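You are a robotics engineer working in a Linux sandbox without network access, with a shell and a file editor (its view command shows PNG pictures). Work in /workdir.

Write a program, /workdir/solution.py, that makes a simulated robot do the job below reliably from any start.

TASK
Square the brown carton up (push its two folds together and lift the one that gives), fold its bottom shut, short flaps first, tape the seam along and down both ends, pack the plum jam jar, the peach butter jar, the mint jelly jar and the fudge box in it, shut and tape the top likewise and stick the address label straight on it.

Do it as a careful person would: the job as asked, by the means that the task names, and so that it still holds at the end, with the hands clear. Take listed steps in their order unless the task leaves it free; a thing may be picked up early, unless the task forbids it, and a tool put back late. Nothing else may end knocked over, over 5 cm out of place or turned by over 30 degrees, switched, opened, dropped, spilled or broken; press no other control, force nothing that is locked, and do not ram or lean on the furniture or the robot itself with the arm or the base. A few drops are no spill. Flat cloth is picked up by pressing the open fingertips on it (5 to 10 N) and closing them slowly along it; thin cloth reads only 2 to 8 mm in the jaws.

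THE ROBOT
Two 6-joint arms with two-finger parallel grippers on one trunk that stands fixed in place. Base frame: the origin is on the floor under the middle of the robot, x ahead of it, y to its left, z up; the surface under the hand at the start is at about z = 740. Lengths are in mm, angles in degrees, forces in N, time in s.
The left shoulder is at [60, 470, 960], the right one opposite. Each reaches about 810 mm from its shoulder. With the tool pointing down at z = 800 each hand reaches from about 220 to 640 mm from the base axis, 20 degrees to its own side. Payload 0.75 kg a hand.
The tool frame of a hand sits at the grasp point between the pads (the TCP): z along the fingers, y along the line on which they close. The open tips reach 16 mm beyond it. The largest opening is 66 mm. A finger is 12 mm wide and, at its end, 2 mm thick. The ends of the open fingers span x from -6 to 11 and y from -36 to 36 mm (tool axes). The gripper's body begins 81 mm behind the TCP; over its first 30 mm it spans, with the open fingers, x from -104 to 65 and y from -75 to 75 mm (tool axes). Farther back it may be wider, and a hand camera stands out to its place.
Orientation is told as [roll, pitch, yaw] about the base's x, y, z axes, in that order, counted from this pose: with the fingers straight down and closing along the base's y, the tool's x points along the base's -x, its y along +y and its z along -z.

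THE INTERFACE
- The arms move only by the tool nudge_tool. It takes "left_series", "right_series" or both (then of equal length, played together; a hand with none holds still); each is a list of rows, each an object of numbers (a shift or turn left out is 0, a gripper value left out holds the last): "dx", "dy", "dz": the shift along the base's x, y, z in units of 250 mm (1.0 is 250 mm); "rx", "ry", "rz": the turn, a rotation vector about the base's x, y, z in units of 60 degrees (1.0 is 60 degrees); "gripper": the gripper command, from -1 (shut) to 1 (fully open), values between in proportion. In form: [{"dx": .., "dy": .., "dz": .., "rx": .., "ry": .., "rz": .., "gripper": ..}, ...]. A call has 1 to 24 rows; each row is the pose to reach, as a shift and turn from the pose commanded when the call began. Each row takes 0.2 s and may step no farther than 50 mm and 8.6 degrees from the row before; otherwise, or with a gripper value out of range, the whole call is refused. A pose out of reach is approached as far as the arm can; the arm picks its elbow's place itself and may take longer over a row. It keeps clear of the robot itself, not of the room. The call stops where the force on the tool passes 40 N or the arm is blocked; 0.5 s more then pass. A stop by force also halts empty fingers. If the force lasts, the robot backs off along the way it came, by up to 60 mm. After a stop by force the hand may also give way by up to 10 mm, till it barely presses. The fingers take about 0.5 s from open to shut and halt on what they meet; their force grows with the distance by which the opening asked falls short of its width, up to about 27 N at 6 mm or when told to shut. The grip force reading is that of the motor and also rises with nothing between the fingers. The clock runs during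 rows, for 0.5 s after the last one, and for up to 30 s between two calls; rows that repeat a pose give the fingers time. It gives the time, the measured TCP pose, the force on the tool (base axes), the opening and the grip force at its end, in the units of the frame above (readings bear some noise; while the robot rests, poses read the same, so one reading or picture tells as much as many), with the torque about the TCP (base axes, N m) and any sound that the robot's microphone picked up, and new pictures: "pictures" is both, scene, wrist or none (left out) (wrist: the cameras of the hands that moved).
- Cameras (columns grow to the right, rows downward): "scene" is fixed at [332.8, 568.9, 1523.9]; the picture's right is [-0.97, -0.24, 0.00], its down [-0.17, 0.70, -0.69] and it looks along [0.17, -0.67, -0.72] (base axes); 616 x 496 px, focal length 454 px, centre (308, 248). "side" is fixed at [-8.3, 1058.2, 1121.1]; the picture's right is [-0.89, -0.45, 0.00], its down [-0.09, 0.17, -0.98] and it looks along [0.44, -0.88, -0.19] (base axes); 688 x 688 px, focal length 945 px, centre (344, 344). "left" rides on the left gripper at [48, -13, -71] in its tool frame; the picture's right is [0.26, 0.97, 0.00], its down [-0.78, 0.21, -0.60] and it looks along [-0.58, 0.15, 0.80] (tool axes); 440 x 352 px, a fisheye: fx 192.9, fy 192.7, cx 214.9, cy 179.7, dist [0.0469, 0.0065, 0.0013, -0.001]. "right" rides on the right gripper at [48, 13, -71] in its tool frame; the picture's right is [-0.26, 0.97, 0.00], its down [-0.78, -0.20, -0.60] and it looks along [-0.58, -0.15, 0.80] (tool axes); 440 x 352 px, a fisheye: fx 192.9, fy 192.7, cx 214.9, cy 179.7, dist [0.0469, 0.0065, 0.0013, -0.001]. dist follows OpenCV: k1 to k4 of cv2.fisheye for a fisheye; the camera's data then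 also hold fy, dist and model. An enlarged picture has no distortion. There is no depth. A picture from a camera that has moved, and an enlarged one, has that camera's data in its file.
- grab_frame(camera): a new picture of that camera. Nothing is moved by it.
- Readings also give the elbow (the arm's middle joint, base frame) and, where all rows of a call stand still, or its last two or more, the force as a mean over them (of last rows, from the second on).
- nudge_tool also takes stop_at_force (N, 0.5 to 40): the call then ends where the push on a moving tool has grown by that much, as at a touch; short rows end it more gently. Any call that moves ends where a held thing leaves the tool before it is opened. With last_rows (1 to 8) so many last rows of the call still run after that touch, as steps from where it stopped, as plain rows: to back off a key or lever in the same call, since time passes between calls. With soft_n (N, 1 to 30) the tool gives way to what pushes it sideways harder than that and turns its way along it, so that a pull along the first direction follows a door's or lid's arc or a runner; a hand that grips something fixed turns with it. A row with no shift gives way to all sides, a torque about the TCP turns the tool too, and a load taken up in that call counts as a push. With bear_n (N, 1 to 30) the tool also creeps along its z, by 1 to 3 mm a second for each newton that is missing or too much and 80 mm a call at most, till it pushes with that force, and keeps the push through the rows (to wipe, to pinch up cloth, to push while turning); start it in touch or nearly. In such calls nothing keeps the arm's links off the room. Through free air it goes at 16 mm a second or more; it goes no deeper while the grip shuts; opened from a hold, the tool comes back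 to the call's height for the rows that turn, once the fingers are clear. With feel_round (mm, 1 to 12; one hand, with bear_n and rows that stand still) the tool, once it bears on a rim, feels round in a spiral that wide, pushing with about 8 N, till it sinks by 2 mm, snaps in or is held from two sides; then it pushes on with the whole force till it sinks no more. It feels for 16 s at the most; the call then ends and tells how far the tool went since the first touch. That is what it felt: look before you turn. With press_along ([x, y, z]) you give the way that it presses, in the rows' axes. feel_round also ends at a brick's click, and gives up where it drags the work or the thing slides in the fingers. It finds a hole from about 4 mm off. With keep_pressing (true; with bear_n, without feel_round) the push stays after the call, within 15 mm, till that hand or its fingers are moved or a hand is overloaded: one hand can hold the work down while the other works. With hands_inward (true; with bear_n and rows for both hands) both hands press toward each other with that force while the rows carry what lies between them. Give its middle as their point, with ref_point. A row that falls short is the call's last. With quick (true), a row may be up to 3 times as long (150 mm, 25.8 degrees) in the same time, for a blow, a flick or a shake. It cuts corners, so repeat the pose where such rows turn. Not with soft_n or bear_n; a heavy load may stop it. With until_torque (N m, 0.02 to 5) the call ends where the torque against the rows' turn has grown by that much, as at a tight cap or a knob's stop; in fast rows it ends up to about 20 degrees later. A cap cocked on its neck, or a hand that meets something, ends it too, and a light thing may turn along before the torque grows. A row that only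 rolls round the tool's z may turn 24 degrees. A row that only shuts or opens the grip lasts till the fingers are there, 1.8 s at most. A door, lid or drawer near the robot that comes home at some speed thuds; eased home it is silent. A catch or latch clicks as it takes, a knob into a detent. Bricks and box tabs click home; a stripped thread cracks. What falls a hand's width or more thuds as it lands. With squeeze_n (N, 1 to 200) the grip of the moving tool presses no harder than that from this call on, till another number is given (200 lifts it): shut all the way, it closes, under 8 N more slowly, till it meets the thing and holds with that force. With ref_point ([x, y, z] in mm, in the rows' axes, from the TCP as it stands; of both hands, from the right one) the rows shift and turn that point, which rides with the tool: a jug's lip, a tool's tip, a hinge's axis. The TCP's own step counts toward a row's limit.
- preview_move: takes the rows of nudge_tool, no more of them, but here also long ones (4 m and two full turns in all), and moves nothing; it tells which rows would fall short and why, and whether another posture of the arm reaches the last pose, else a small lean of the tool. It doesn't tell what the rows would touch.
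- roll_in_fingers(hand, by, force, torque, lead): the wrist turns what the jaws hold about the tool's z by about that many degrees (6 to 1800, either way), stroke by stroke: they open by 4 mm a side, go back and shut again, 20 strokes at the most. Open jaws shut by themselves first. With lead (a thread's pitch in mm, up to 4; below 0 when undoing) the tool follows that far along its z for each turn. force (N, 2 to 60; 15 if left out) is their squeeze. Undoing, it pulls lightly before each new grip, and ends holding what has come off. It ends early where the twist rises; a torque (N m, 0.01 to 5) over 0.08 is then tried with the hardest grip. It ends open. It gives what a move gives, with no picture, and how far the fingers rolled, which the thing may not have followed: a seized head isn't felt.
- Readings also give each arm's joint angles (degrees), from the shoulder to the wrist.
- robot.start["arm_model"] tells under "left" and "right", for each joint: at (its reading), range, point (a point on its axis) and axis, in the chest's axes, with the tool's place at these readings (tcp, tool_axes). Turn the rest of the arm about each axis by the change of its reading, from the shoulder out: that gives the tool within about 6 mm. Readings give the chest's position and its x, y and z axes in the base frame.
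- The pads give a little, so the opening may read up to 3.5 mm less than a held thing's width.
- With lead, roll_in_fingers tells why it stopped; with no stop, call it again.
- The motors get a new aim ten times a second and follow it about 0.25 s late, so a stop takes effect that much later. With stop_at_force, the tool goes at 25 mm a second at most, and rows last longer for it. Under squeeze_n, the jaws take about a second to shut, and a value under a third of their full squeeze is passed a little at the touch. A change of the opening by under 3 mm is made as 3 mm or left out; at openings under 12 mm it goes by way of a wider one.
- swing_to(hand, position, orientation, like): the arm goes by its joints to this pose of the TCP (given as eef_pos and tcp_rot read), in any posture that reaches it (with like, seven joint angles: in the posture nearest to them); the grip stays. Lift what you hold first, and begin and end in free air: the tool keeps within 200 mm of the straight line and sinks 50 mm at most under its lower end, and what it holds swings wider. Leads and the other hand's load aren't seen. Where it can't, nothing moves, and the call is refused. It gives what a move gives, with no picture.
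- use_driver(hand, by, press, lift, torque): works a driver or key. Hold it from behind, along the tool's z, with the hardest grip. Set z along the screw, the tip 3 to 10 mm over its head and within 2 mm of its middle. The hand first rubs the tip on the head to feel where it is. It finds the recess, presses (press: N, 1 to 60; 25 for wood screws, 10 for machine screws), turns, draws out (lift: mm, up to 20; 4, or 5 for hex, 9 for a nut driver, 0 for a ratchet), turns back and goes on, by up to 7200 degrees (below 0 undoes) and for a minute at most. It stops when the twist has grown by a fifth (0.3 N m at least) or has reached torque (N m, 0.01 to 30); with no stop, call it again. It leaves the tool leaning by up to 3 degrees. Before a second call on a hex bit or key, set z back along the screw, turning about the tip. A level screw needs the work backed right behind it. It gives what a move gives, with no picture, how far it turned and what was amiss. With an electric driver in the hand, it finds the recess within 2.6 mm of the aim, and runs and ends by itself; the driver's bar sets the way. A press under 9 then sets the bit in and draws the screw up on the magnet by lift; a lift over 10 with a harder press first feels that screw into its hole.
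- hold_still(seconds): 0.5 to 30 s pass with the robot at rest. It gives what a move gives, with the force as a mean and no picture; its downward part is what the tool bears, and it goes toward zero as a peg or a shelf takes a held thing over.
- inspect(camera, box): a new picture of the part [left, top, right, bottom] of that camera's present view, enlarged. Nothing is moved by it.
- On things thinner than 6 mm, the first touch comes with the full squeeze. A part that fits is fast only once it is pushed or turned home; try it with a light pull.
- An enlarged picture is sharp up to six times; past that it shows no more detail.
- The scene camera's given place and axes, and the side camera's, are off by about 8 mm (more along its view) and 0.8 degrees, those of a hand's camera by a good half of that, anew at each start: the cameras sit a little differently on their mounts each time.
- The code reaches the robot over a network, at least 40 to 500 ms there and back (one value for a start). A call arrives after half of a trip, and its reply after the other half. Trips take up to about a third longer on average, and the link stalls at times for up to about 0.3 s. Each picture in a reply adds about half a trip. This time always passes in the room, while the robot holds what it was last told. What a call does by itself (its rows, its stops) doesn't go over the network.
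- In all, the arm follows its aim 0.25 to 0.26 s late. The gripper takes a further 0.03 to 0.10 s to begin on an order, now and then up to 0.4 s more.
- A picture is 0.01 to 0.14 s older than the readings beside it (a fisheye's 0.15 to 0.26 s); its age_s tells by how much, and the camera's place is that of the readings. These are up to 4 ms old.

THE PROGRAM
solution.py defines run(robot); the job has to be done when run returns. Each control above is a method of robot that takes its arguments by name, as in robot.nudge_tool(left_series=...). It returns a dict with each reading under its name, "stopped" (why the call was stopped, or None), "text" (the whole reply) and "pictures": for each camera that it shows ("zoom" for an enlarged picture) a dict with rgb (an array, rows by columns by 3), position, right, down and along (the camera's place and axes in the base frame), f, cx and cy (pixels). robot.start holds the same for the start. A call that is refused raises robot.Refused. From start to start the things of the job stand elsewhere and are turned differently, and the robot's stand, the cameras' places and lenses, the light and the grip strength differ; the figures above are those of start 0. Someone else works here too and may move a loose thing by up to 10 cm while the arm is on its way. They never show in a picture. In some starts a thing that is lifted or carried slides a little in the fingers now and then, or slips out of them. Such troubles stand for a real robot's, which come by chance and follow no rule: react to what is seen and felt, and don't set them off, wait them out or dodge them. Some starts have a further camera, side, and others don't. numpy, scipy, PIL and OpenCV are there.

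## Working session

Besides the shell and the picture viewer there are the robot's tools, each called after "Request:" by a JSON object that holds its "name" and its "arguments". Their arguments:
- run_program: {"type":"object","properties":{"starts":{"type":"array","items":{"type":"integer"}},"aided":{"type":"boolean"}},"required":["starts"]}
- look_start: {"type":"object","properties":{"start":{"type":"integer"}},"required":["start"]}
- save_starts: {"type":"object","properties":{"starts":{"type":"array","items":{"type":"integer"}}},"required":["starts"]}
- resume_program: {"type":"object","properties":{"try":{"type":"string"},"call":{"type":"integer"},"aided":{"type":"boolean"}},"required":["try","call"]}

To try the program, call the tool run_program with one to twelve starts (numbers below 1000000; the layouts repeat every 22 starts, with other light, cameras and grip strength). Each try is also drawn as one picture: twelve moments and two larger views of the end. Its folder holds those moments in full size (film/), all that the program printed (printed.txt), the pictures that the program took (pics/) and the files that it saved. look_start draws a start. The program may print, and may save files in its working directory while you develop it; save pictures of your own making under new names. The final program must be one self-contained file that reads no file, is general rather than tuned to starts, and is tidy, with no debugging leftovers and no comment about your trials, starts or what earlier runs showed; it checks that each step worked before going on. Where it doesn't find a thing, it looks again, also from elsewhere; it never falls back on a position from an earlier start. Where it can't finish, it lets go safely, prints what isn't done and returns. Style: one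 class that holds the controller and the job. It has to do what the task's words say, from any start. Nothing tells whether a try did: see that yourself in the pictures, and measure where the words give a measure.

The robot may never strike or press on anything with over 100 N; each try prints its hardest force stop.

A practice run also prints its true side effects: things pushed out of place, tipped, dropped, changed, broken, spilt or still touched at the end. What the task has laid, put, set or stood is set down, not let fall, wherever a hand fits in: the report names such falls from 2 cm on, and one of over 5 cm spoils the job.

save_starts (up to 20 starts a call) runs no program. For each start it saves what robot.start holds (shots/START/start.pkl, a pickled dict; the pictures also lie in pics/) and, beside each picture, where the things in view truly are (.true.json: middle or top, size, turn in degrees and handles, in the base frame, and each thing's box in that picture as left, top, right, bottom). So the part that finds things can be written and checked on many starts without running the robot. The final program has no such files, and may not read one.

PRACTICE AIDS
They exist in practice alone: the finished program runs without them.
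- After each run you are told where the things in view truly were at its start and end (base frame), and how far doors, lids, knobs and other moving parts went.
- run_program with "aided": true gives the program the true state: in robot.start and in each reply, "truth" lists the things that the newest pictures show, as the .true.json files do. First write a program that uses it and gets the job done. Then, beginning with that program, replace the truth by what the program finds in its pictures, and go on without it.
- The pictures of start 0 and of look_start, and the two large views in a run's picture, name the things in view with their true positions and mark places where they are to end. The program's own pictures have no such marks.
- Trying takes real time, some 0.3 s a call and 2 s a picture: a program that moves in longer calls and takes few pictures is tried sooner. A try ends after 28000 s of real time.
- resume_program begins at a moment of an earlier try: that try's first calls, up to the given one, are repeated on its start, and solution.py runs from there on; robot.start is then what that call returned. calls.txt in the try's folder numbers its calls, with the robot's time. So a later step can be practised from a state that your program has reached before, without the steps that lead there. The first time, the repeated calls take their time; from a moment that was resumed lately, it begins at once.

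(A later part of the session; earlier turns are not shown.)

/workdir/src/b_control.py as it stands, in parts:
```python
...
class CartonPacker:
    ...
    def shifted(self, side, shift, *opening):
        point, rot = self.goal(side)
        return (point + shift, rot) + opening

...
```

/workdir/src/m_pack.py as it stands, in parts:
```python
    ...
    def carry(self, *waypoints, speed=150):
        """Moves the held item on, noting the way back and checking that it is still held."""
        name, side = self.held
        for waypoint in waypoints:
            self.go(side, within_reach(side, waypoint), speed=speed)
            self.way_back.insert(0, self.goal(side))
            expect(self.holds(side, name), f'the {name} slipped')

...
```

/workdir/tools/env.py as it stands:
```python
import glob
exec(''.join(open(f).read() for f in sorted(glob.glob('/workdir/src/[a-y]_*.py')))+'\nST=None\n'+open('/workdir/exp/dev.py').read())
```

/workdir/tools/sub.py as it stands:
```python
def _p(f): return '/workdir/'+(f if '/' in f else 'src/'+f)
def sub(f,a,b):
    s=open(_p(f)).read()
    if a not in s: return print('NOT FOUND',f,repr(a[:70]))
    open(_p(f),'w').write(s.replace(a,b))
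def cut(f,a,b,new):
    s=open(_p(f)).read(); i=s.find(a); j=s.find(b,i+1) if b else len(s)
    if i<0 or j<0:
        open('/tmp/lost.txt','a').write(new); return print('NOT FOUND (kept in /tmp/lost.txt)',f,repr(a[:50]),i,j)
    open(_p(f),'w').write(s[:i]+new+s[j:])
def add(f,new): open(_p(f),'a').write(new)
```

```bash
cd /workdir; cat src/q_rescue.py src/x_job.py
```

```text
    # ------------------------------------------------------------------ fetching what has fallen

    def take_hold(self, side, way, opening):
        """Goes through the poses of a way, each time making sure of its place, and shuts the fingers."""
        self.swing(side, within_reach(side, way[0]))
        self.grip(side, opening)
        for pose in way[1:]:
            self.settle(side)
            self.go(side, pose, speed=60)
        self.grip(side, 0, squeeze_n=200)

    @staticmethod
    def from_above(side, pose, before):
        return [within_reach(side, (before[0] + Z * up, before[1])) for up in (120, 0)] + [pose]

    def seat_jar(self, name, rest):
        """Takes a jar that has dropped into the carton to its slot, with the hand set to fit in."""
        def room(side, turn, pitch):
            outline = hand_outline(side, self.in_carton(side, x, -SIGN[side] * y, level, turn, pitch), 64)
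            local = (outline - centre) @ rz(yaw)
            off_walls = local[:, 2].clip(0) / 2 - outside(local, 0, 0, HALF_LENGTH, HALF_WIDTH, 0)
            return min(8, self.clearance(outline, [name, CARTON]), np.maximum(off_walls, local[:, 2] - 74).min())

        (centre, yaw), level = self.things[CARTON], TABLE + BOTTOM + 60
        x, y, _ = (self.things[name][0] - centre) @ rz(yaw)
        side, turn, pitch = max(
            itertools.product([side for side in SIGN if self.has_slot(side, name)], range(-45, 46, 15),
                              (PACK_PITCH, 70, 78)), key=lambda way: room(*way) - abs(way[1]) / 45 - way[2] / 8)
        if rest == 'lying' or room(side, turn, pitch) < -15:
            raise Unfinished(f'the {name} fell into the carton, where no hand gets at it')
        way = [self.in_carton(side, 0, ENTRY[name], level + up) for up in (190, 45)]
        way += [self.in_carton(side, x, -SIGN[side] * y, level + up, turn, pitch) for up in (42, 0)]
        self.trace('! seat', side, round(x), round(y), turn, pitch, room(side, turn, pitch))
        self.take_hold(side, way, 64)
        expect(self.holds(side, name), f'the {name} was not gripped')
        self.payload[side], self.held, self.way_back = .2, (name, side), [way[-1]]
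        self.carry(self.shifted(side, Z * 8), speed=40)
        self.put_in_slot(name, side, level, pitch)

    def rescue_jar(self, name, rest):
        """Takes a jar that has fallen over and stands it up at a free spot.

        One that the hand can't take from the lid's end is first laid down with its lid nearer.
        """
        def poses(centre, axes, pitch, roll):
            rot = axes @ hand(0, pitch, roll)
            point = centre + axes[:, 2] * 12 - rot[:, 2] * 8
            return (point, rot), (point - 45 * rot[:, 2], rot)

        def best(side, options):
            return min(((self.strain(name, side, way), way) for way in options), key=lambda way: way[0])

        (centre, yaw), ways = self.things[name], []
        for side in filter(lambda side: self.has_slot(side, name), SIGN):
            spot = self.free_spot(name, side)
            inward = bearing(SHOULDER[side] - spot)
            for hold in itertools.product((-55, -40, -20, 0, 24, 32, 40, 50, 62, 76, 90), (0, 180)):
                upright = hold[0] > 0
                cost, take = best(side, [poses(centre, rz(yaw) @ RESTS[name][rest][0] @ rz(a), *hold)
                                         for a in range(0, 360, 15)])
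                more, put = best(side, [poses(spot + Z * 33, rz(a), *hold) for a in range(0, 360, 15)]
                                 if upright else
                                 [poses(spot + Z * 26, rz(inward + a) @ ry(90) @ rz(over), *hold)
                                  for a in range(-90, 91, 30) for over in (0, 180)])
                ways.append((cost + more + 50 * (not upright), side, spot, take, put[0]))
        cost, side, spot, take, (point, rot) = min(ways, key=lambda way: way[0])
        self.trace('! rescue', side, cost, take[0][1][:, 2] * 10, take[0][1][:, 0] * 10, rot[:, 2], spot)
        if cost > 240:
            raise Unfinished(f'the {name} fell where no hand gets at it')
        self.take_hold(side, self.from_above(side, *take), 66)
        expect(self.holds(side, name), f'the {name} was not gripped')
        self.payload[side], self.held, self.way_back = .2, (name, side), [take[0]]
        self.carry(self.shifted(side, Z * 200 + (take[1][0] - take[0][0]) * (1, 1, 0)), speed=80)
        self.turn_to(side, within_reach(side, (point + Z * 200, rot)))
        self.way_back = [(point, rot)]
        self.put(name, spot, 0)
        self.carry((point + Z * 15, rot), speed=80)
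        self.set_down(point - Z, 66)
        self.go(side, (point - 45 * rot[:, 2], rot), speed=60)
        self.rise(side)

    def laying_down(self, roll, angle):
        """The hand on the end of the handle, with the gun's nose at its place and its end raised."""
        centre, yaw = self.gun_place
        c, s = cos_sin(angle)
        point = vec(*centre[:2], TABLE) + rz(yaw) @ vec(153 - 292 * c, -GUN_CENTRE[1], 292 * s + 29 * c)
        return point, hand(yaw, 84 - angle / 2, roll)

    def fetch_gun(self, rest):
        """Carries the fallen gun back, or first draws it to where its handle can be taken."""
        (centre, yaw), (turn, height), ways = self.things[GUN], RESTS[GUN][rest], [(math.inf,)]
        centre, axes = vec(*centre[:2], TABLE + height), rz(yaw) @ turn
        for lean, pitch, roll in itertools.product((-10, 0, 10), range(40, 141, 10), (0, 180)):
            rot = rz(yaw) @ rx(lean) @ hand(0, pitch, roll)
            point = centre - axes @ (X * 45 + GUN_CENTRE) - rot[:, 2] * 4
            poses, end = ((point, rot), (point - 45 * rot[:, 2], rot)), 180 * (rot[:, 1] @ axes[:, 1] < 0)
            if rest != 'standing' and all(
                    joint_room(self.postures('right', self.laying_down(end, a))[0]) > 3 for a in (0, 80)):
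                ways.append((self.strain(GUN, 'right', poses, 48, 0) + (abs(lean) + abs(pitch - 90)) / 4,
                             poses, end))
        cost, *way = min(ways, key=lambda way: way[0])
        self.trace('! fetch', cost)
        if cost > 60 and self.draw_gun(centre, axes, rest == 'standing'):
            return
        if not way:
            raise Unfinished('the tape gun fell out of reach')
        self.carry_gun_back(axes[:, 0], *way)

    def draw_gun(self, centre, axes, standing):
        """Draws the gun along, if it can be reached.

        It is taken by its nose, or by fingertips pressed on its roll, which also lays it flat.
        """
        def awkward(shift):
            room = min(self.clearance(outline + shift * t, [GUN]) for t in (.5, 1))
            return abs(math.dist((handle + shift)[:2], SHOULDER['right'][:2]) - 500) + 3 * max(0, 30 - room)

        handle, top, nose = (centre + axes @ (part - GUN_CENTRE) for part in (0, ROLL, ROLLER))
        top[2], ways = TABLE + (106 if standing else 55), []
        outline = rectangle(140, 50, 20) @ rz(self.things[GUN][1]).T + (*centre[:2], TABLE)
        for side in SIGN:
            heading = bearing(top - SHOULDER[side])
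            for nearer, pitch in itertools.product((0, 20, 40)[:3 - standing], (66, 75)):
                point, rot = tips_at(top - rz(heading) @ X * nearer, hand(heading, pitch))
                ways.append((nearer - pitch / 4, side, [(point - Z * 12, rot), (point + Z * 30, rot)], 0))
            for lean, pitch, roll in itertools.product((-20, 0, 20), (45, 65, 90, 115), (0, 180)):
                for rot in (axes @ rx(lean + over) @ hand(180, pitch, roll) for over in (0, 180)):
                    ways.append((70 + abs(lean), side, [(nose - rot[:, 2] * back, rot) for back in (12, 60)], 66))
        cost, side, (near, far), opening = min(
            ((cost + self.strain(GUN, *way, 0), *way) for cost, *way in ways), key=lambda way: way[0])
        if cost == math.inf:
            return False
        shift = min([axes[:, 2] * k * 70 for k in (1, -1)] if standing and not opening else
                    [rz(a) @ X * length for a in range(0, 360, 15) for length in (60, 130)], key=awkward)
        self.trace('! draw', side, round(cost), opening, near[1][:, 2] * 10, shift)
        self.take_hold(side, self.from_above(side, near, far), opening)
        self.trace('took')
        self.go(side, within_reach(side, self.shifted(side, shift)), speed=50)
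        self.trace('drawn')
        self.let_go(side, opening)
        self.go(side, within_reach(side, self.shifted(side, far[0] - near[0])))
        self.rise(side, 980)
        self.put(GUN, centre + shift, self.things[GUN][1])
        return True

    @staticmethod
    def drawn_in(point, distance):
        """The point, brought to within this distance of the right shoulder as seen from above."""
        out = (point - SHOULDER['right']) * (1, 1, 0)
        return point - unit(out) * max(0, np.linalg.norm(out) - distance)

    def carry_gun_back(self, along, poses, roll):
        """Lifts the gun by the end of its handle till it hangs, and lays it down nose first."""
        self.take_hold('right', self.from_above('right', *poses), 48)
        expect(self.holds('right', GUN), 'the tape gun was not gripped')
        point, rot = self.goal('right')
        upright = rz(bearing(rot[:, 1]) - 90) @ DOWN
        self.payload['right'] = .45
        for angle in (20, 45, 70):
            c, s = cos_sin(angle)
            raised = self.drawn_in(point + along * 280 * (1 - c) + Z * 280 * s, 700 - 3 * angle)
            self.go('right', within_reach('right', (raised, upright)), speed=80)
            self.trace('raised', angle)
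        above = vec(*self.drawn_in(self.gun_place[0], 430)[:2], 1120)
        self.go('right', (vec(*self.drawn_in(raised, 450)[:2], 1120), upright), (above, upright), speed=80)
        self.trace('hanging')
        self.turn_to('right', (above, hand(self.gun_place[1], 90, roll)))
        point, rot = self.laying_down(roll, 80)
        self.go('right', (point + Z * 60, rot), speed=80)
        self.settle('right', within=4)
        self.trace('over')
        self.go('right', *[self.laying_down(roll, a) for a in range(80, -1, -10)], speed=60)
        self.put(GUN, *self.gun_place)
        self.leave_gun()

    def retrieve(self):
        """Finds the thing that has left the fingers, and sets it where it can be taken as usual."""
        name = self.lost
        if self.shape == 'upright':
            self.find_carton('upright')
        for _ in range(7):
            side = 'left' if self.things[name][0][1] > 100 * (name == GUN) else 'right'
            self.park(SIDE[-SIGN[side]])
            rest = self.search(name, side, 240 if name == GUN else 170)
            self.park(side)
            centre, yaw = self.things[name]
            if name == GUN and (rest or abs(wrap(yaw - self.gun_place[1])) > 20
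                                or math.dist(centre[:2], self.gun_place[0][:2]) > 50):
                self.fetch_gun(rest)
                continue
            if name in JARS and self.inside(centre):
                self.seat_jar(name, rest)
            elif name == FUDGE and self.inside(centre):
                self.packed[name] = side
            elif rest:
                self.rescue_jar(name, rest)
                continue
            self.lost = None
            return
        raise Unfinished(f'the {name} could not be fetched')

    # ------------------------------------------------------------------ the job

    def recover(self):
        """After a mishap: puts back what is held, notes what is lost, and takes both hands clear."""
        name, side = self.held or (None, 'right')
        self.back_off(SIDE[-SIGN[side]])
        with contextlib.suppress(Mishap):
            if name in ITEMS and self.holds(side, name):
                self.put_item_back()
            elif name and self.holds(side, name):
                self.rise(side, self.things[CARTON][0][2] + 280)
                self.go(side, self.roller_at(0, 120, 45), speed=80)
                self.put_gun_back()
        if self.held:
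            self.lost, self.held = name, None
            if self.holds(side, name):
                with contextlib.suppress(Mishap):
                    self.lower(side, TABLE + 25, options={'stop_at_force': 15})
            self.put(name, self.tips(side), 0)
        self.back_off(side)

    def achieve(self, step, *arguments):
        """Repeats a step, which looks before it acts, until it finds its work done."""
        trouble = 'it did not work out'
        for self.tries in range(7):
            try:
                if self.lost:
                    self.retrieve()
                if step(*arguments):
                    return
            except (Mishap, self.robot.Refused) as mishap:
                trouble = str(mishap)
                self.trace('! MISHAP', mishap)
                self.recover()
        raise Unfinished(trouble)

    def steps(self):
        return [('find the things', self.survey),
                ('clear the middle of the table', self.clear_lane),
                ('square the carton up', self.square_up),
                ('stand it bottom up', self.stand_up),
                ('fold the short bottom flaps', self.fold_short_flaps),
                ('shut and tape the bottom', self.seal, 'inverted', self.shut_bottom),
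                ('tip the carton on its end', self.tip_over, 'inverted', 'lying'),
                ('turn it upright', self.tip_over, 'lying', 'upright'),
                *[(f'pack the {name}', self.pack, name) for name in ITEMS],
                ('shut and tape the top', self.seal, 'upright', self.shut_top),
                ('stick the label on', self.stick_label)]

    def do_job(self):
        steps = self.steps()
        try:
            while steps:
                self.achieve(*steps[0][1:])
                del steps[0]
            print('The carton is packed, taped and labelled.')
        except Unfinished as trouble:
            self.recover()
            print(f'Stopped, as {trouble}. Not done:', '; '.join(step[0] for step in steps))
```

```bash
cd /workdir && cat src/a_geometry.py
```

```text
"""Builds a flat carton up, packs it, tapes it shut and labels it.

Lengths are in mm and angles in degrees. A pose is a pair (position, rotation matrix) in the
base frame; a waypoint may add the opening of the jaws as a third item.
"""
import contextlib
import itertools
import math
import re

import cv2
import numpy as np
from scipy.optimize import least_squares, minimize
from scipy.spatial.transform import Rotation


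def vec(*values):
    return np.array(values, float)


X, Y, Z = np.eye(3)
DOWN = np.diag([-1., 1., -1.])
SIGN = {'left': 1, 'right': -1}
SIDE = {k: side for side, k in SIGN.items()}
SHOULDER = {'left': vec(60, 470, 960), 'right': vec(60, -470, 960)}
UPPER_ARM, FOREARM, HAND, FINGERTIP = 305.9, 300., 199.7, 16.
FINGER_TAPER = 18
JOINT_LOW = vec(-175, -104, 2, -175, -105, -175)
JOINT_HIGH = vec(175, 70, 178, 175, 126, 175)
# Friction and sag leave each joint within this band round its command, before any load.
PLAY_LOW = vec(-.12, -.3, -.05, -.2, 0, -.17)
PLAY_HIGH = vec(.15, .75, .75, .2, .3, .15)
TABLE = 740.
PLATFORM = 185, 835  # front edge and top of the robot's own stand


def unit(v):
    v = np.asarray(v, float)
    return v / np.linalg.norm(v, axis=-1, keepdims=True)


def cos_sin(angle):
    return math.cos(math.radians(angle)), math.sin(math.radians(angle))


def bearing(v):
    return math.degrees(math.atan2(v[1], v[0]))


def wrap(angle, period=360):
    return (angle + period / 2) % period - period / 2


def rx(angle):
    c, s = cos_sin(angle)
    return np.array([[1, 0, 0], [0, c, -s], [0, s, c]])


def ry(angle):
    c, s = cos_sin(angle)
    return np.array([[c, 0, s], [0, 1, 0], [-s, 0, c]])


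def rz(angle):
    c, s = cos_sin(angle)
    return np.array([[c, -s, 0], [s, c, 0], [0, 0, 1]])


def from_rotvec(v):
    return Rotation.from_rotvec(v, degrees=True).as_matrix()


def to_rotvec(rot):
    return Rotation.from_matrix(rot).as_rotvec(degrees=True)


def blend(a, b, t):
    return a[0] + (b[0] - a[0]) * t, from_rotvec(to_rotvec(b[1] @ a[1].T) * t) @ a[1]


def apart(a, b):
    """Distance and angle between two poses."""
    return np.linalg.norm(a[0] - b[0]), np.linalg.norm(to_rotvec(a[1] @ b[1].T))


def hand(heading, pitch=90, roll=0):
    """Fingers pointing along `heading`, `pitch` below level, rolled about their own axis.

    Unrolled, the jaws close on a level line and the camera hangs on the near, lower side.
    """
    return rz(heading) @ ry(pitch - 90) @ DOWN @ rz(roll)


def tips_at(point, rot, *opening):
    return (point - rot[:, 2] * FINGERTIP, rot) + opening


def forward(side, q):
    k = -SIGN[side]
    waist = rz(k * q[0])
    elbow = SHOULDER[side] + waist @ ry(q[1] - 78.79) @ X * UPPER_ARM
    forearm = waist @ ry(q[1] + q[2] - 90)
    end = forearm @ rx(k * q[3]) @ ry(q[4]) @ rx(k * q[5])
    rot = np.c_[-end[:, 2], end[:, 1], end[:, 0]]
    return elbow + forearm[:, 0] * FOREARM + rot[:, 2] * HAND, rot


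def inverse(side, point, rot):
    """Joint angles for both postures of the wrist; a wrist out of reach is drawn in."""
    k = -SIGN[side]
    wrist = point - rot[:, 2] * HAND - SHOULDER[side]
    d = min(np.linalg.norm(wrist), UPPER_ARM + FOREARM - 1)
    rise = math.degrees(math.atan2(wrist[2], math.hypot(wrist[0], wrist[1])))
    up = math.degrees(math.acos((UPPER_ARM**2 + d * d - FOREARM**2) / (2 * UPPER_ARM * d)))
    down = math.degrees(math.acos((FOREARM**2 + d * d - UPPER_ARM**2) / (2 * FOREARM * d)))
    arm = [k * bearing(wrist), 78.79 - rise - up, 11.21 + up + down]
    m = (rz(bearing(wrist)) @ ry(down - rise)).T @ np.c_[rot[:, 2], rot[:, 1], -rot[:, 0]]
    bend = math.degrees(math.acos(np.clip(m[0, 0], -1, 1)))
    first, last = bearing((-m[2, 0], m[1, 0])), bearing((m[0, 2], m[0, 1]))
    return [vec(*arm, k * first, bend, k * last),
            vec(*arm, k * wrap(first + 180), -bend, k * wrap(last + 180))]


def joint_room(q):
    return min((q - JOINT_LOW).min(), (JOINT_HIGH - q).min())


def reach(side, point, rot):
    return np.linalg.norm(point - rot[:, 2] * HAND - SHOULDER[side])


def shoulder_load(q, payload):
    """Torque in N m that the arm and a payload in kg put on the shoulder."""
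    upper, fore = UPPER_ARM * cos_sin(q[1] - 78.79)[0], FOREARM * cos_sin(q[1] + q[2] - 90)[0]
    tool = (ry(q[1] + q[2] - 90) @ rx(q[3]) @ ry(q[4]))[0, 0]
    return (2.29 * upper + 1.42 * fore + 100 * tool + payload * (upper + fore + HAND * tool)) / 102


def within_reach(side, pose):
    """The pose, with the hand leant toward its shoulder as far as the arm needs."""
    point, rot = pose[:2]
    for _ in range(30):
        if reach(side, point, rot) < 590:
            break
        rot = from_rotvec(2 * unit(np.cross(rot[:, 2], point - SHOULDER[side]))) @ rot
    return (point, rot) + pose[2:]


def hand_outline(side, pose, opening):
    """Points on fingers, rail, cameras and wrist, for keeping the hand off things."""
    half = [(x * k, opening / 2 + y, z) for k in (1, -1)
            for x, y, z in ((6, 2, 16), (15, 13, -12), (24, 24, -40), (22, 24, -72))]
    half += [(x * k, y, z) for k in (1, -1) for x, y, z in (
        (15, 75, -80), (23, 40, -80), (30, 0, -80), (15, 75, -102), (30, 30, -140), (35, 35, -200))]
    half += [(-100, 21, -92), (-110, 21, -118), (-80, 21, -102), (-50, 21, -112)]
    lens = [(x, y - 13 * SIGN[side], z) for y in (-15, 15) for x, z in ((65, -74), (44, -60))]
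    return pose[0] + np.r_[half, np.array(half) * (1, -1, 1), lens] @ pose[1].T


def outside(points, x, y, half_x, half_y, rounding):
    """How far points lie outside a rounded rectangle, seen from above."""
    out = np.abs(points[..., :2] - (x, y)) - (half_x, half_y)
    return np.linalg.norm(np.maximum(out, 0), axis=-1) + np.minimum(out.max(-1), 0) - rounding


def level_grid(centre, half_x, half_y, step):
    x, y = (np.arange(-(half // step), half // step + 1) * step for half in (half_x, half_y))
    return np.stack(np.meshgrid(x, y, [0], indexing='ij'), -1)[:, :, 0] + centre


def block_distance(points, blocks, centre, yaw):
    """Least distance from points to a thing made of rounded blocks; below 0 inside it."""
    local = (points - (*centre[:2], TABLE)) @ rz(yaw)
    least = math.inf
    for *shape, height in blocks:
        least = min(least, np.maximum(outside(local, *shape), local[:, 2] - height).min())
    return least


def rectangle(half_x, half_y, z=0):
    """Points all round a level rectangle."""
    t = np.linspace(-1, 1, 12, endpoint=False)
    ring = np.r_[np.c_[t, t * 0 + 1], np.c_[t * 0 + 1, -t]]
    return np.c_[np.r_[ring, -ring] * (half_x, half_y), np.full(48, z)]


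def cuboid(half_x, half_y, low, high):
    return np.array(list(itertools.product((-half_x, half_x), (-half_y, half_y), (low, high))), float)


def cylinder(x, y, radius, low, high):
    return np.array([vec(x, y, z) + rz(a) @ X * radius for a in range(0, 360, 12) for z in (low, high)])


def carton_panels(shape, x, y, yaw, skew=0, *bends):
    """The carton as panels of four corners each, with its walls `skew` off square.

    The bends are those of the upper flaps: the long left and right, the short near and far one.
    """
    if shape == 'flat':
        panels = cuboid(121, HALF_FLAT, 2, 9)[np.array([(0, 2, 4, 6), (1, 3, 5, 7)])]
    elif shape == 'tube':
        c, s = cos_sin(90 - skew)
        ring = [(102, 1), (102 - 149 * c, 2 + 149 * s), (-102 - 149 * c, 2 + 149 * s), (-102, 1)]
        panels = [[(end, *corner) for end in (-121, 121) for corner in pair]
                  for pair in zip(ring, ring[1:] + ring[:1])]
    elif shape == 'lying':
        panels = cuboid(86, 76, 0, 206)[np.array(
            [(0, 1, 2, 3), (0, 1, 4, 5), (2, 3, 6, 7), (1, 3, 5, 7), (0, 2, 4, 6)])]
    else:
        panels = []
        for turn, bend in zip((0, 180, 90, 270), bends):
            hinge, half, top = (HALF_LENGTH, 76, -4) if turn % 180 else (HALF_WIDTH, 103, 0)
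            top += RIMS[shape] - TABLE
            c, s = cos_sin(bend)
            wall = [(end, hinge + 1.5, z) for z in (0, top) for end in (-half, half)]
            flap = [(end, hinge - r * s + c, top + r * c + s)
                    for r in (0, 73) for end in (3 - half, half - 3)]
            panels += list([wall, flap] @ rz(turn).T)
        panels = panels @ np.array([X, Y + X * cos_sin(skew)[1], Z])
    return panels @ rz(yaw).T + (x, y, TABLE)


def on_flap(hinge, angle, radius, out=0):
    """Distance from the carton's middle, and height, of a point on the outer face of a flap."""
    c, s = cos_sin(angle)
    return hinge - radius * s + (2 + out) * c, radius * c + (2 + out) * s


CARTON, GUN, FEEDER, FUDGE = 'brown carton', 'tape gun', 'label feeder', 'fudge box'
LABEL, STUCK, TIPPED = 'address label', 'label on the carton', 'fudge box with a plain face up'
TAPES = {'inverted': 'tape on the bottom', 'upright': 'tape on the top'}
JARS = 'plum jam jar', 'peach butter jar', 'mint jelly jar'
ITEMS = *JARS, FUDGE
# Each thing as rounded blocks: x and y of the middle, half length, half width, rounding, height.
BLOCKS = {'flat': [(0, 0, 122, 174, 0, 12)], 'tube': [(0, -15, 122, 118, 0, 152)],
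          'inverted': [(0, 0, 103, 76, 0, 245)], 'lying': [(0, 0, 86, 76, 0, 206)],
          'upright': [(0, 0, 103, 76, 0, 174)],
          GUN: [(36, 8, 0, 0, 54, 58), (-90, -16, 68, 14, 0, 48), (60, -30, 94, 32, 0, 58)],
          FEEDER: [(0, 0, 60, 59, 0, 76)], LABEL: [(0, 0, 38, 57, 0, 76)],
          FUDGE: [(0, 0, 40, 22.5, 0, 40)], **{jar: [(0, 0, 0, 0, 26, 66)] for jar in JARS}}
# For each shape of the carton: the height of its walls' top.
RIMS = {'flat': TABLE, 'tube': TABLE, 'inverted': 911, 'lying': 946, 'upright': 840}
# Tints against the table: warmth (red over blue), redness and brightness, as logarithms.
BROWN, ORANGE, RED, GOLD = (.45, 0, 0), (.9, 0, -.25), (.85, .8, -.35), (.35, 0, .25)
WHITE, CREAM, SLATE, SHADE = (-.08, 0, .45), (.08, 0, .4), (-.1, 0, -.35), (.45, 0, -.5)
# How each thing looks from above: layers of (height, [rounded rectangle and its tint]).
PATTERNS = {
    CARTON: [(749, [(0, 0, 122, 174, 0, BROWN), (86, 27, 36, 2.5, 0, SHADE),
                    (-86, 27, 36, 2.5, 0, SHADE)])],
    GUN: [(796, [(36, 8, 0, 0, 53, ORANGE), (36, 8, 0, 0, 37, RED)]),
          (779, [(-93, -17, 65, 12, 0, RED)])],
    LABEL: [(815, [(0, 26, 52, 52, 0, SLATE), (0, 0, 38, 57, 0, WHITE), (0, -14, 33, 6.5, 0, RED)])],
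    STUCK: [(840, [(0, 0, 38, 57, 0, vec(*WHITE) - BROWN), (0, -14, 33, 6.5, 0, vec(*RED) - BROWN)])],
    **{tape: [(RIMS[shape], [(0, 0, 100, 24, 0, vec(*ORANGE) - BROWN)])] for shape, tape in TAPES.items()},
    FUDGE: [(780, [(0, 0, 40, 22.5, 0, RED), (0, 0, 40, 15.5, 0, CREAM)])],
    TIPPED: [(782, [(0, 0, 40, 21, 0, CREAM)])],
    **{jar: [(806, [(0, 0, 0, 0, 25, GOLD), (0, 0, 0, 0, 17, WHITE)])] for jar in JARS}}
GLASS = dict(zip(JARS, ((.18, .3, -.95), (.95, .05, -.55), (.08, -.68, -.55))))
# What tells a colour: sums of warmth, redness and brightness with these weights exceed a bound.
SIGNS = {RED: [(0, 1, 0, .45)], ORANGE: [(1, 0, 0, .5), (0, -1, 0, -.45)],
         BROWN: [(1, 0, 0, .25), (0, -1, 0, -.45)], GOLD: [(1, 0, 0, .17), (-1, 0, 0, -.78), (0, -1, 0, -.15)],
         **dict(zip(GLASS.values(), ([(0, 1.3, -.25, .3)], [(1, 0, 0, .7)], [(-.3, -1, 0, .22)])))}
LIKENESS = {CARTON: .4, GUN: .4, LABEL: .33, STUCK: .45, FUDGE: .5, **dict.fromkeys(JARS, .46)}
WHOLE_TABLE = vec(510, -40, TABLE), (270, 600)
TABLE_GRID = level_grid(WHOLE_TABLE[0], 280, 660, 5)
WIDTHS = {GUN: 23, FUDGE: 44, **{jar: 52 for jar in JARS}}
HALF_LENGTH, HALF_WIDTH, HALF_FLAT, BOTTOM = 101.5, 74.5, 174., 7
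PACK_PITCH = 62
ENTRY = {FUDGE: 31, **dict.fromkeys(JARS, 37)}  # how far past the carton's middle an item goes in
SEAM = -25  # the seam's heading at which the right arm bears the gun best
HOLDING = hand(-75, 38, 180)
# The gun's frame: from the handle's middle toward the roller, toward the roll, and across.
GUN_CENTRE, ROLL, ROLLER = vec(94.3, 17.2, 0), vec(130, 25, 0), vec(234, -35, 0)
GUN_GRIP = vec(46, 0, -1), hand(180, 84)
# The coloured parts of the things that can fall over; a part without a colour only hides others.
SOLIDS = {GUN: [(RED, cuboid(65, 10, -15, 15)), (ORANGE, cylinder(130, 25, 53, -27, 28)),
                (RED, cylinder(130, 25, 37, 27, 27)), (RED, cylinder(130, 25, 37, -26, -26)),
                (None, vec((55, -25, -28), (55, 25, -28), (150, 30, -28), (240, -25, -28), (235, -48, -28)))],
          **{jar: [(GLASS[jar], cylinder(0, 0, 26, -33, 21)), (GOLD, cylinder(0, 0, 25, 22, 33)),
                   (None, cylinder(0, 0, 17, 33, 33))] for jar in JARS}}
# How these things can rest: their turn, and the height of their middle.
RESTS = {GUN: {None: (np.eye(3), 29), 'flipped': (rx(180), 26), 'standing': (ry(-20.5) @ rx(-90), 49)},
         **dict.fromkeys(JARS, {None: (np.eye(3), 33), 'lying': (ry(90), 26), 'flipped': (rx(180), 33)})}
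# For each shape of the carton: likely skews and bends.
LIKELY = {'flat': [()], 'tube': [(80,), (50,), (15,)], 'lying': [()], **dict.fromkeys(
    ('inverted', 'upright'),
    [(0, 0, 0, 0, 0), (0, 0, 0, 85, 85), (0, 50, 50, 90, 90), (0, 88, 88, 90, 90)])}
# Joint angles from which a hand's camera sees the table, with every joint well exercised.
TOUR = np.array([
    (50, -15, 125, -45, 40, -115), (75, 25, 75, -65, 100, -120), (45, 15, 70, -15, 45, -160),
    (25, -15, 130, 60, 20, -160), (50, -25, 140, -45, 20, -40), (60, -20, 155, -130, 55, -15),
    (60, 25, 65, -30, 90, -15), (35, 0, 80, -10, 80, 35), (55, 35, 35, -15, 100, 50),
    (25, 35, 40, 50, 95, 40), (-5, 20, 60, 30, 110, -20), (-35, -35, 150, 85, 80, 40),
    (0, 15, 90, 0, 110, -70), (-10, -10, 110, 0, 100, 0), (0, -15, 105, 0, 70, 0)], float)


class Unfinished(Exception):
    """A step could not be done."""


class Mishap(Unfinished):
    """Something went wrong that another try may mend."""
```

```bash
cd /workdir && cat src/b_control.py src/j_find.py
```

```text
class Slipped(Mishap):
    """A held thing left the fingers."""


def expect(condition, trouble):
    if not condition:
        raise Mishap(trouble)


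class CartonPacker:
    """Controls both arms and does the job with them."""

    def __init__(self, robot):
        self.robot = robot
        self.reply, self.sounds = robot.start, []
        # Per arm: 6 joint offsets, 3 shoulder shifts, 3 camera shifts, 3 camera turns.
        self.errors = {side: np.zeros(15) for side in SIGN}
        self.payload = {side: 0. for side in SIGN}
        self.aim, self.play, self.trim = {}, {}, {}
        self.restart_from_readings(*SIGN)
        self.things, self.table = {}, None
        self.table_tint = {side: np.zeros(3) for side in SIGN}
        self.shape, self.skew, self.bends, self.seen_at = 'flat', 0, (), None
        self.floor, self.fold_height, self.views = {1: 0, -1: 0}, 5.3, []
        self.flat_place = self.swept = self.gun_grip = self.held = self.lost = self.taped = None
        self.tries, self.packed, self.way_back = 0, {}, []
        self.gun_home = self.gun_place = None  # where it is to end, and where it lies meanwhile

    # ------------------------------------------------------------------ arms

    def call(self, control, **arguments):
        self.reply = control(**arguments)
        for line in re.findall('heard: (.*)', self.reply['text']):
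            self.sounds += line.split(', ')

    def joints(self, side):
        return np.delete(vec(*self.reply[side + '_joint angles']), 2)

    def true_pose(self, side, q):
        point, rot = forward(side, q + self.errors[side][:6])
        return point + self.errors[side][6:9], rot

    def pose(self, side):
        return self.true_pose(side, self.joints(side))

    def goal(self, side):
        return self.true_pose(side, self.aim[side])

    def opening(self, side):
        return self.reply[side + '_opening']

    def force(self, side):
        return vec(*self.reply[side + '_contact_force'])

    def torque(self, side):
        return vec(*self.reply[side + '_wrist_torque'])

    def postures(self, side, pose):
        error = self.errors[side]
        return [q - error[:6] for q in inverse(side, pose[0] - error[6:9], pose[1])]

    def nearest(self, side, pose, q):
        return min(self.postures(side, pose), key=lambda other: np.abs(other - q).sum())

    def play_band(self, side, q):
        load = shoulder_load(q, self.payload[side]) * vec(0, 1, 0, 0, 0, 0)
        return PLAY_LOW + .08 * load, PLAY_HIGH + .2 * load

    def command(self, side, q, play):
        return forward(side, np.clip(q - play - self.trim[side], JOINT_LOW + .3, JOINT_HIGH - .3))

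    def plan_rows(self, paths, speed, turn):
        """Cuts straight paths into rows of (joints, play, command, opening) for each hand."""
        state = {s: (self.aim[s], self.play[s], self.command(s, self.aim[s], self.play[s]))
                 for s in paths}
        begin = {s: self.goal(s) for s in paths}
        rows = []
        for waypoints in zip(*paths.values()):
            ends = dict(zip(paths, waypoints))
            spans = [apart(ends[s], begin[s]) for s in paths]
            count = math.ceil(max(max(d / speed, a / turn) for d, a in spans) * 5 - .01) or 1
            for i in range(1, count + 1):
                after = {}
                for s in paths:
                    q = self.nearest(s, blend(begin[s], ends[s], i / count), state[s][0])
                    play = np.clip(state[s][1] - 15 * (q - state[s][0]), *self.play_band(s, q))
                    after[s] = q, play, self.command(s, q, play)
                spans = [apart(after[s][2], state[s][2]) for s in paths]
                parts = math.ceil(max(max(d / 48, a / 8.2) for d, a in spans)) or 1
                for j in range(1, parts + 1):
                    rows.append({s: (*after[s][:2], blend(state[s][2], after[s][2], j / parts),
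                                     ends[s][2:]) for s in paths})
                state = after
            begin = ends
        return rows

    def move(self, speed=150., turn=35., hold=0, options=None, **paths):
        """Moves one hand or both through waypoints, and raises Mishap if they can't get there."""
        rows = self.plan_rows(paths, speed, turn)
        rows += rows[-1:] * hold
        for first in range(0, len(rows), 24):
            chunk, series = rows[first:first + 24], {}
            for s in paths:
                origin, axes = self.command(s, self.aim[s], self.play[s])
                series[s + '_series'] = []
                for _, _, (point, rot), opening in (row[s] for row in chunk):
                    values = np.r_[(point - origin) / 250, to_rotvec(rot @ axes.T) / 60,
                                   np.clip(np.divide(opening, 33) - 1, -1, 1)]
                    names = 'dx', 'dy', 'dz', 'rx', 'ry', 'rz', 'gripper'
                    series[s + '_series'].append(dict(zip(names, values.tolist())))
            self.call(self.robot.nudge_tool, **series, **(options or {}))
            self.check_stop()
            if 'out of reach' in self.reply['text']:
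                self.restart_from_readings(*paths)
                return expect(all(apart(self.pose(s), paths[s][-1])[0] < 25 for s in paths),
                              'a pose was out of reach')
            for s in paths:
                self.aim[s], self.play[s] = chunk[-1][s][:2]

    def check_stop(self):
        reason = self.reply['stopped']
        if reason:
            self.restart_from_readings(*SIGN)
            raise (Slipped if 'left the tool' in reason else Mishap)(reason)

    def restart_from_readings(self, *sides):
        """At the start, and after a stop, the robot holds its hands where they stand."""
        for side in sides:
            self.aim[side], self.trim[side] = self.joints(side), np.zeros(6)
            self.play[side] = sum(self.play_band(side, self.aim[side])) / 2

    def go(self, side, *waypoints, **how):
        self.move(**{side: waypoints}, **how)

    def both(self, path, **how):
        """Moves both hands; `path` gives the waypoints for 1 (left) and -1 (right)."""
        self.move(**{side: path(k) for side, k in SIGN.items()}, **how)

    def shifted(self, side, shift, *opening):
        point, rot = self.goal(side)
        return (point + shift, rot) + opening

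    def shift(self, side, shift, *opening, **how):
        self.go(side, self.shifted(side, shift, *opening), **how)

    def grip(self, side, opening, **options):
        self.go(side, self.shifted(side, 0, opening), hold=2, options=options)

    def retrim(self, side, trim):
        self.aim[side] = self.aim[side] + trim - self.trim[side]
        self.trim[side] = trim

    def settle(self, *sides, within=1.5):
        """In free air: takes out what the soft joints have left of a move."""
        goals, trims = {s: self.goal(s) for s in sides}, dict(self.trim)
        misses = dict.fromkeys(sides, math.inf)
        for attempt in range(3):
            before, misses = misses, {s: apart(self.pose(s), goals[s])[0] for s in sides}
            blocked = [s for s in sides if misses[s] > max(5, .85 * before[s])]
            off = blocked or [s for s in sides if misses[s] > within and attempt < 2]
            if not off:
                break
            for s in off:
                self.retrim(s, trims[s] if blocked else self.trim[s] + self.joints(s) - self.aim[s])
            self.move(**{s: [goals[s]] for s in off})
            if blocked:
                self.trace('! blocked', off)
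                break

    def give(self, side):
        """How far a hand stands above its goal: the harder it presses, the farther."""
        return self.pose(side)[0][2] - self.goal(side)[0][2]

    def tips(self, side):
        point, rot = self.pose(side)
        return point + rot[:, 2] * FINGERTIP

    def span(self):
        return np.linalg.norm(self.tips('left') - self.tips('right'))

    def lower(self, side, height, **how):
        """Goes on down until the hand, as measured, is at this height."""
        self.shift(side, Z * (height - self.pose(side)[0][2]), speed=40, **how)

    def swing_joints(self, side, q):
        point, rot = forward(side, q)
        angles = Rotation.from_matrix(rot @ DOWN).as_euler('xyz', degrees=True)
        self.call(self.robot.swing_to, hand=side, position=point.tolist(),
                  orientation=angles.tolist(), like=np.insert(q, 2, 0).tolist())
        self.check_stop()
        self.aim[side] = self.joints(side)
        self.play[side] = np.clip(self.aim[side] - q, *self.play_band(side, q))
        self.trim[side] = self.aim[side] - q - self.play[side]

    def ease(self, side, q, poses):
        """How far the joints keep from their limits, and the wrist from straight, along a path."""
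        least = math.inf
        for a, b in zip(poses, poses[1:]):
            for t in np.linspace(0, 1, 7):
                q = min((q + wrap(other - q) for other in self.postures(side, blend(a, b, t))),
                        key=lambda other: np.abs(other - q).sum())
                least = min(least, joint_room(q), 3 * abs(q[4]))
        return least

    def clearance(self, points, but=()):
        """Least distance from these points to the things on the table."""
        return min((block_distance(points, BLOCKS[self.shape if name == CARTON else name], *place)
                    for name, place in self.things.items() if name not in but), default=math.inf)

    def hand_room(self, side, q):
        return self.clearance(hand_outline(side, self.true_pose(side, q), 66))

    def sweeps_clear(self, side, a, b):
        """Whether the hand keeps off the things on the table while its joints go from a to b."""
        rooms = [self.hand_room(side, a + (b - a) * t) for t in np.linspace(0, 1, 15)]
        return min(rooms) > min(35, rooms[0] - 2, rooms[-1] - 2)

    def swing(self, side, pose, *then, flipped=False):
        """Goes to a pose through free air, in the posture that suits the poses that follow."""
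        end, other = self.postures(side, pose)
        if flipped or then and (self.ease(side, end, (pose, *then))
                                < min(15, self.ease(side, other, (pose, *then)))):
            end = other
        start, away = self.goal(side), vec(0, SIGN[side] * 40, 50)
        for out, back in sorted(itertools.product(range(4), repeat=2), key=sum):
            leave = within_reach(side, (start[0] + away * out, start[1]))
            arrive = within_reach(side, (pose[0] + away * back, pose[1]))
            q = self.nearest(side, arrive, end) if back else end
            if joint_room(q) < -2 and back or not self.sweeps_clear(
                    side, self.nearest(side, leave, self.aim[side]), q):
                continue
            if apart(leave, self.goal(side))[0] > 1:
                self.go(side, leave)
            try:
                self.swing_joints(side, q)
            except self.robot.Refused:
                continue
            if back:
                self.go(side, pose[:2])
            return
        raise Mishap(f'the {side} arm found no free way')

    def turn_to(self, side, pose):
        """Takes what is held, well above the table, steadily to a pose joint by joint."""
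        start, end = self.aim[side], self.postures(side, pose)[0]
        self.go(side, *[self.true_pose(side, start + (end - start) * t) for t in np.linspace(0, 1, 16)[1:]])

    def park(self, side):
        self.swing(side, self.true_pose(side, TOUR[-1]))

    def rise(self, side, height=910):
        self.go(side, within_reach(side, self.shifted(side, Z * max(0, height - self.goal(side)[0][2]))))

    def let_go(self, side, opening):
        self.grip(side, opening, squeeze_n=200)
        self.payload[side] = 0

    def inside(self, point):
        """Whether a point lies in the upright carton, or over it."""
        return self.shape == 'upright' and block_distance(
            vec(*point[:2], TABLE)[None], BLOCKS['upright'], *self.things[CARTON]) < 0

    def back_off(self, side):
        """Opens a hand a little and takes it up and aside; out of the open carton, straight up."""
        with contextlib.suppress(Mishap):
            self.go(side, self.pose(side))
            self.let_go(side, self.opening(side) + 14)
        point, rot = self.goal(side)
        clear = Z * max(25, 950 - point[2]) if self.inside(self.tips(side)) else Z * 25 - rot[:, 2] * 30
        for shift in (clear, Y * SIGN[side] * 50 + Z * max(50, 1010 - point[2])):
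            with contextlib.suppress(Mishap):
                self.go(side, within_reach(side, (point + shift, rot)), speed=80)

    # ------------------------------------------------------------------ finding things

    def tour(self, side, stations):
        """Pictures from those of these joint angles that the arm can get to."""
        views = []
        for q in stations:
            if self.hand_room(side, q) > 35 and self.sweeps_clear(side, self.aim[side], q):
                with contextlib.suppress(self.robot.Refused):
                    self.swing_joints(side, q)
                    views.append(self.look(side))
        return views

    def survey(self):
        """Looks round with both hands, calibrates the arms from the pictures and finds all things."""
        views = []
        for side in SIGN:
            self.swing_joints(side, TOUR[-1])
        for aside, margin in ((0, .12), (8, .06), (-8, 0)):
            for side in SIGN:
                views += self.tour(side, TOUR + aside * vec(1, 0, 0, 0, 0, 1))
            if self.calibrate(views) > 300:
                self.balance_colours(views)
                if self.find_all(views) > margin:
                    return True
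        raise Unfinished('not all things for the job were found')

    def find_all(self, views):
        """Notes where each thing is; gives by how much the poorest find is better than needed."""
        fits = {}
        for name in (CARTON, GUN, LABEL, FUDGE):
            fits[name], centre, yaw = self.locate(name, views, *WHOLE_TABLE, range(0, 360, 10))
            self.put(name, centre, wrap(yaw))
        lids = []
        for _ in range(7):
            lids.append(self.locate(JARS[0], views, *WHOLE_TABLE, [0], [lid[1] for lid in lids]))
        lids = [(fit - (self.clearance(vec(*centre[:2], TABLE)[None], JARS) < 10), centre,
                 self.glass_tint(views, centre)) for fit, centre, _ in lids]
        for name in JARS:
            fits[name], centre = max(((fit + min(.1, .45 - math.dist(tint, GLASS[name])), centre)
                                      for fit, centre, tint in lids), key=lambda jar: jar[0])
            self.put(name, centre, 0)
        self.things[CARTON][0][2] = TABLE
        self.gun_home = self.gun_place = self.things[GUN]
        self.table = self.top_view(views, TABLE_GRID)
        self.trace('! found', *[f'{name[:4]} {fit:.2f}' for name, fit in fits.items()])
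        return min(fit - LIKENESS[name] for name, fit in fits.items())

    def glass_tint(self, views, centre):
        """The tint of a jar's contents, as the views show it from the side."""
        seen = [np.ones((1, 4))]
        for view in views:
            toward = view['eye'] - centre
            wall = np.array([[vec(*centre[:2], z) + rz(bearing(toward) + a) @ X * 25
                              for a in range(-30, 31, 15)] for z in range(750, 791, 8)])
            if unit(toward)[2] < .8 and np.linalg.norm(toward) < 650:
                seen.append(self.sample(view, self.tints(view), wall).reshape(-1, 4))
        seen = np.vstack(seen)
        seen = seen[seen[:, 3] > .99, :3]
        return np.median(seen[seen[:, 2] <= np.percentile(seen[:, 2], 60)], axis=0)

    def put(self, name, centre, yaw):
        self.things[name] = centre, yaw
        if name == LABEL:
            self.things[FEEDER] = centre + rz(yaw) @ Y * 26, yaw

    def is_bare(self, spot):
        """Whether the survey showed nothing but table round this spot."""
        tints = self.table[outside(TABLE_GRID, *spot[:2], 0, 0, 55) < 0]
        return (np.abs(tints) > (.15, .15, .3)).any(1).mean() < .1

    def still_there(self, name, side):
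        """Looks at a thing from where the hand is. False if it has moved; it is then found anew."""
        centre, yaw = self.things[name]
        yaws = [0] if name in JARS else yaw + vec(-6, 0, 6)
        fit, seen, turn = self.locate_again(name, [self.look(side)], centre, (9, 9), yaws)
        self.trace('! seen', name, round(fit, 2), seen - centre, turn - yaw)
        if fit > LIKENESS[name] and np.linalg.norm((seen - centre)[:2]) < 12:
            if self.pose(side)[0][2] > seen[2] + 90:
                self.put(name, seen, turn)
            return True
        self.rise(side)
        if self.search(name, side):
            self.lost = name
            raise Mishap(f'the {name} had fallen over')
        seen, turn = self.things[name]
        if name == GUN and math.dist(seen[:2], centre[:2]) > 35:
            self.gun_home = self.gun_home[0] + seen - centre, turn
        return False

    def search(self, name, side, span=130):
        """Finds a thing again, near where it was or anywhere. If it has fallen over, tells how."""
        centre, yaw = self.things[name]
        others = [self.things[other][0] for other in JARS if other != name]
        yaws = [0] if name in JARS else yaw + np.arange(0, 360, 10)
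        views, area = [], (centre, (span, span))
        stations = [(centre, 0, 50, 75), (centre, 45, 160, 75), (centre, -45, 160, 75), None]
        if self.shape == 'upright':
            stations.insert(1 - self.inside(centre), (self.things[CARTON][0], 0, 0, 90))
        for station in stations:
            if station is None:
                views, area = views + self.tour(side, TOUR), WHOLE_TABLE
            else:
                target, turn, back, pitch = station
                heading = bearing(target - SHOULDER[side]) + turn
                point = vec(*target[:2], 1010 if back else 975) - rz(heading) @ X * back
                point[0] = max(point[0], 270)
                self.swing(side, within_reach(side, (point, hand(heading, pitch))))
                self.grip(side, 66)
                views.append(self.look(side))
            fit, seen, turned = max((self.locate_again(name, some, *area, yaws, others)
                                     for some in (views, views[-1:])), key=lambda find: find[0])
            self.trace('! searched', name, round(fit, 2), seen - centre, turned - yaw)
            if name in RESTS and fit < .6:
                if len(views) < 3:
                    continue
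                distinct, rest, *place = self.fit_fallen(name, views, *area)
                self.trace('! fallen', round(distinct, 2), rest, *place)
                if rest and distinct > .5:
                    self.put(name, *place)
                    return rest
            if fit > LIKENESS[name] + .08:
                return self.put(name, seen, turned)
        raise Unfinished(f'the {name} was not found again')

    def watch(self, sides, turn=0):
        """Takes the hands to where they see the carton whole, from above and past their fingers."""
        centre = self.things[CARTON][0]
        target = vec(min(centre[0], 430), .7 * centre[1], TABLE + BLOCKS[self.shape][0][-1] * .55)
        for side in sides:
            heading = turn - 60 * SIGN[side]
            rot = hand(heading, 60)
            eye = target - hand(heading, 51)[:, 2] * 400
            self.swing(side, within_reach(side, (eye - rot @ vec(48, 0, -71), rot)))
        self.move(**{side: [self.shifted(side, 0, 66)] for side in sides})

    def find_carton(self, *shapes, sides=tuple(SIGN)):
        """Sees which of these shapes the carton has, where it is and how it is bent."""
        if self.seen_at == self.reply['time'] and self.shape in shapes:
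            return self.things[CARTON]
        self.views = []
        for turn in (0, 20, -20):
            self.watch(sides, turn)
            self.views += [self.look(side) for side in sides]
            _, x, purity, shape = max((self.fit_carton(self.views, shape) + (shape,) for shape in shapes),
                                      key=lambda fit: fit[0])
            self.trace('! carton', shape, x[:4], x[4:].round(), round(purity, 2))
            if purity > (.3 if shape == 'upright' else .6):
                self.shape, self.skew, self.bends = shape, np.r_[x, 0][3], x[4:]
                self.things[CARTON], self.seen_at = (vec(*x[:2], RIMS[shape]), x[2]), self.reply['time']
                return self.things[CARTON]
        raise Unfinished('the carton was not found as it should be')

    def measure_gun(self):
        grip, purity = self.fit_gun(self.look('right'))
        self.trace('! grip', grip[0], to_rotvec(grip[1] @ GUN_GRIP[1].T), round(purity, 2))
        if purity > .5:
            pivot = to_rotvec(grip[1] @ GUN_GRIP[1].T)[1]
            self.gun_grip = grip[0] * (1, 0, 1), ry(pivot) @ GUN_GRIP[1]
```

```bash
cd /workdir && python3 - <<'E'
exec(open('tools/sub.py').read())
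sub('q_rescue.py',"self.carry(self.shifted(side, Z * 8), speed=40)\n        self.put_in_slot","self.carry(self.shifted(side, Z * 30), speed=40)\n        self.put_in_slot")
E
time python3 tools/dry.py 0 2 2>&1 | tail -20; ./rs 107/217:lostpeac
```

```text
0 gap 415 awkward8 peac {('put_in_slot', 'plum ', 1573): -1, ('put_in_slot', 'peach', 1573): -1, ('put_in_slot', 'mint ', 1573): -1}
2 gap 518 turnbox {('put_in_slot', 'plum ', 1573): -1, ('put_in_slot', 'peach', 1573): -1, ('put_in_slot', 'mint ', 1573): -1}
217:lostpeac 458; 
real	0m6.149s
user	0m6.252s
sys	0m0.043s
```

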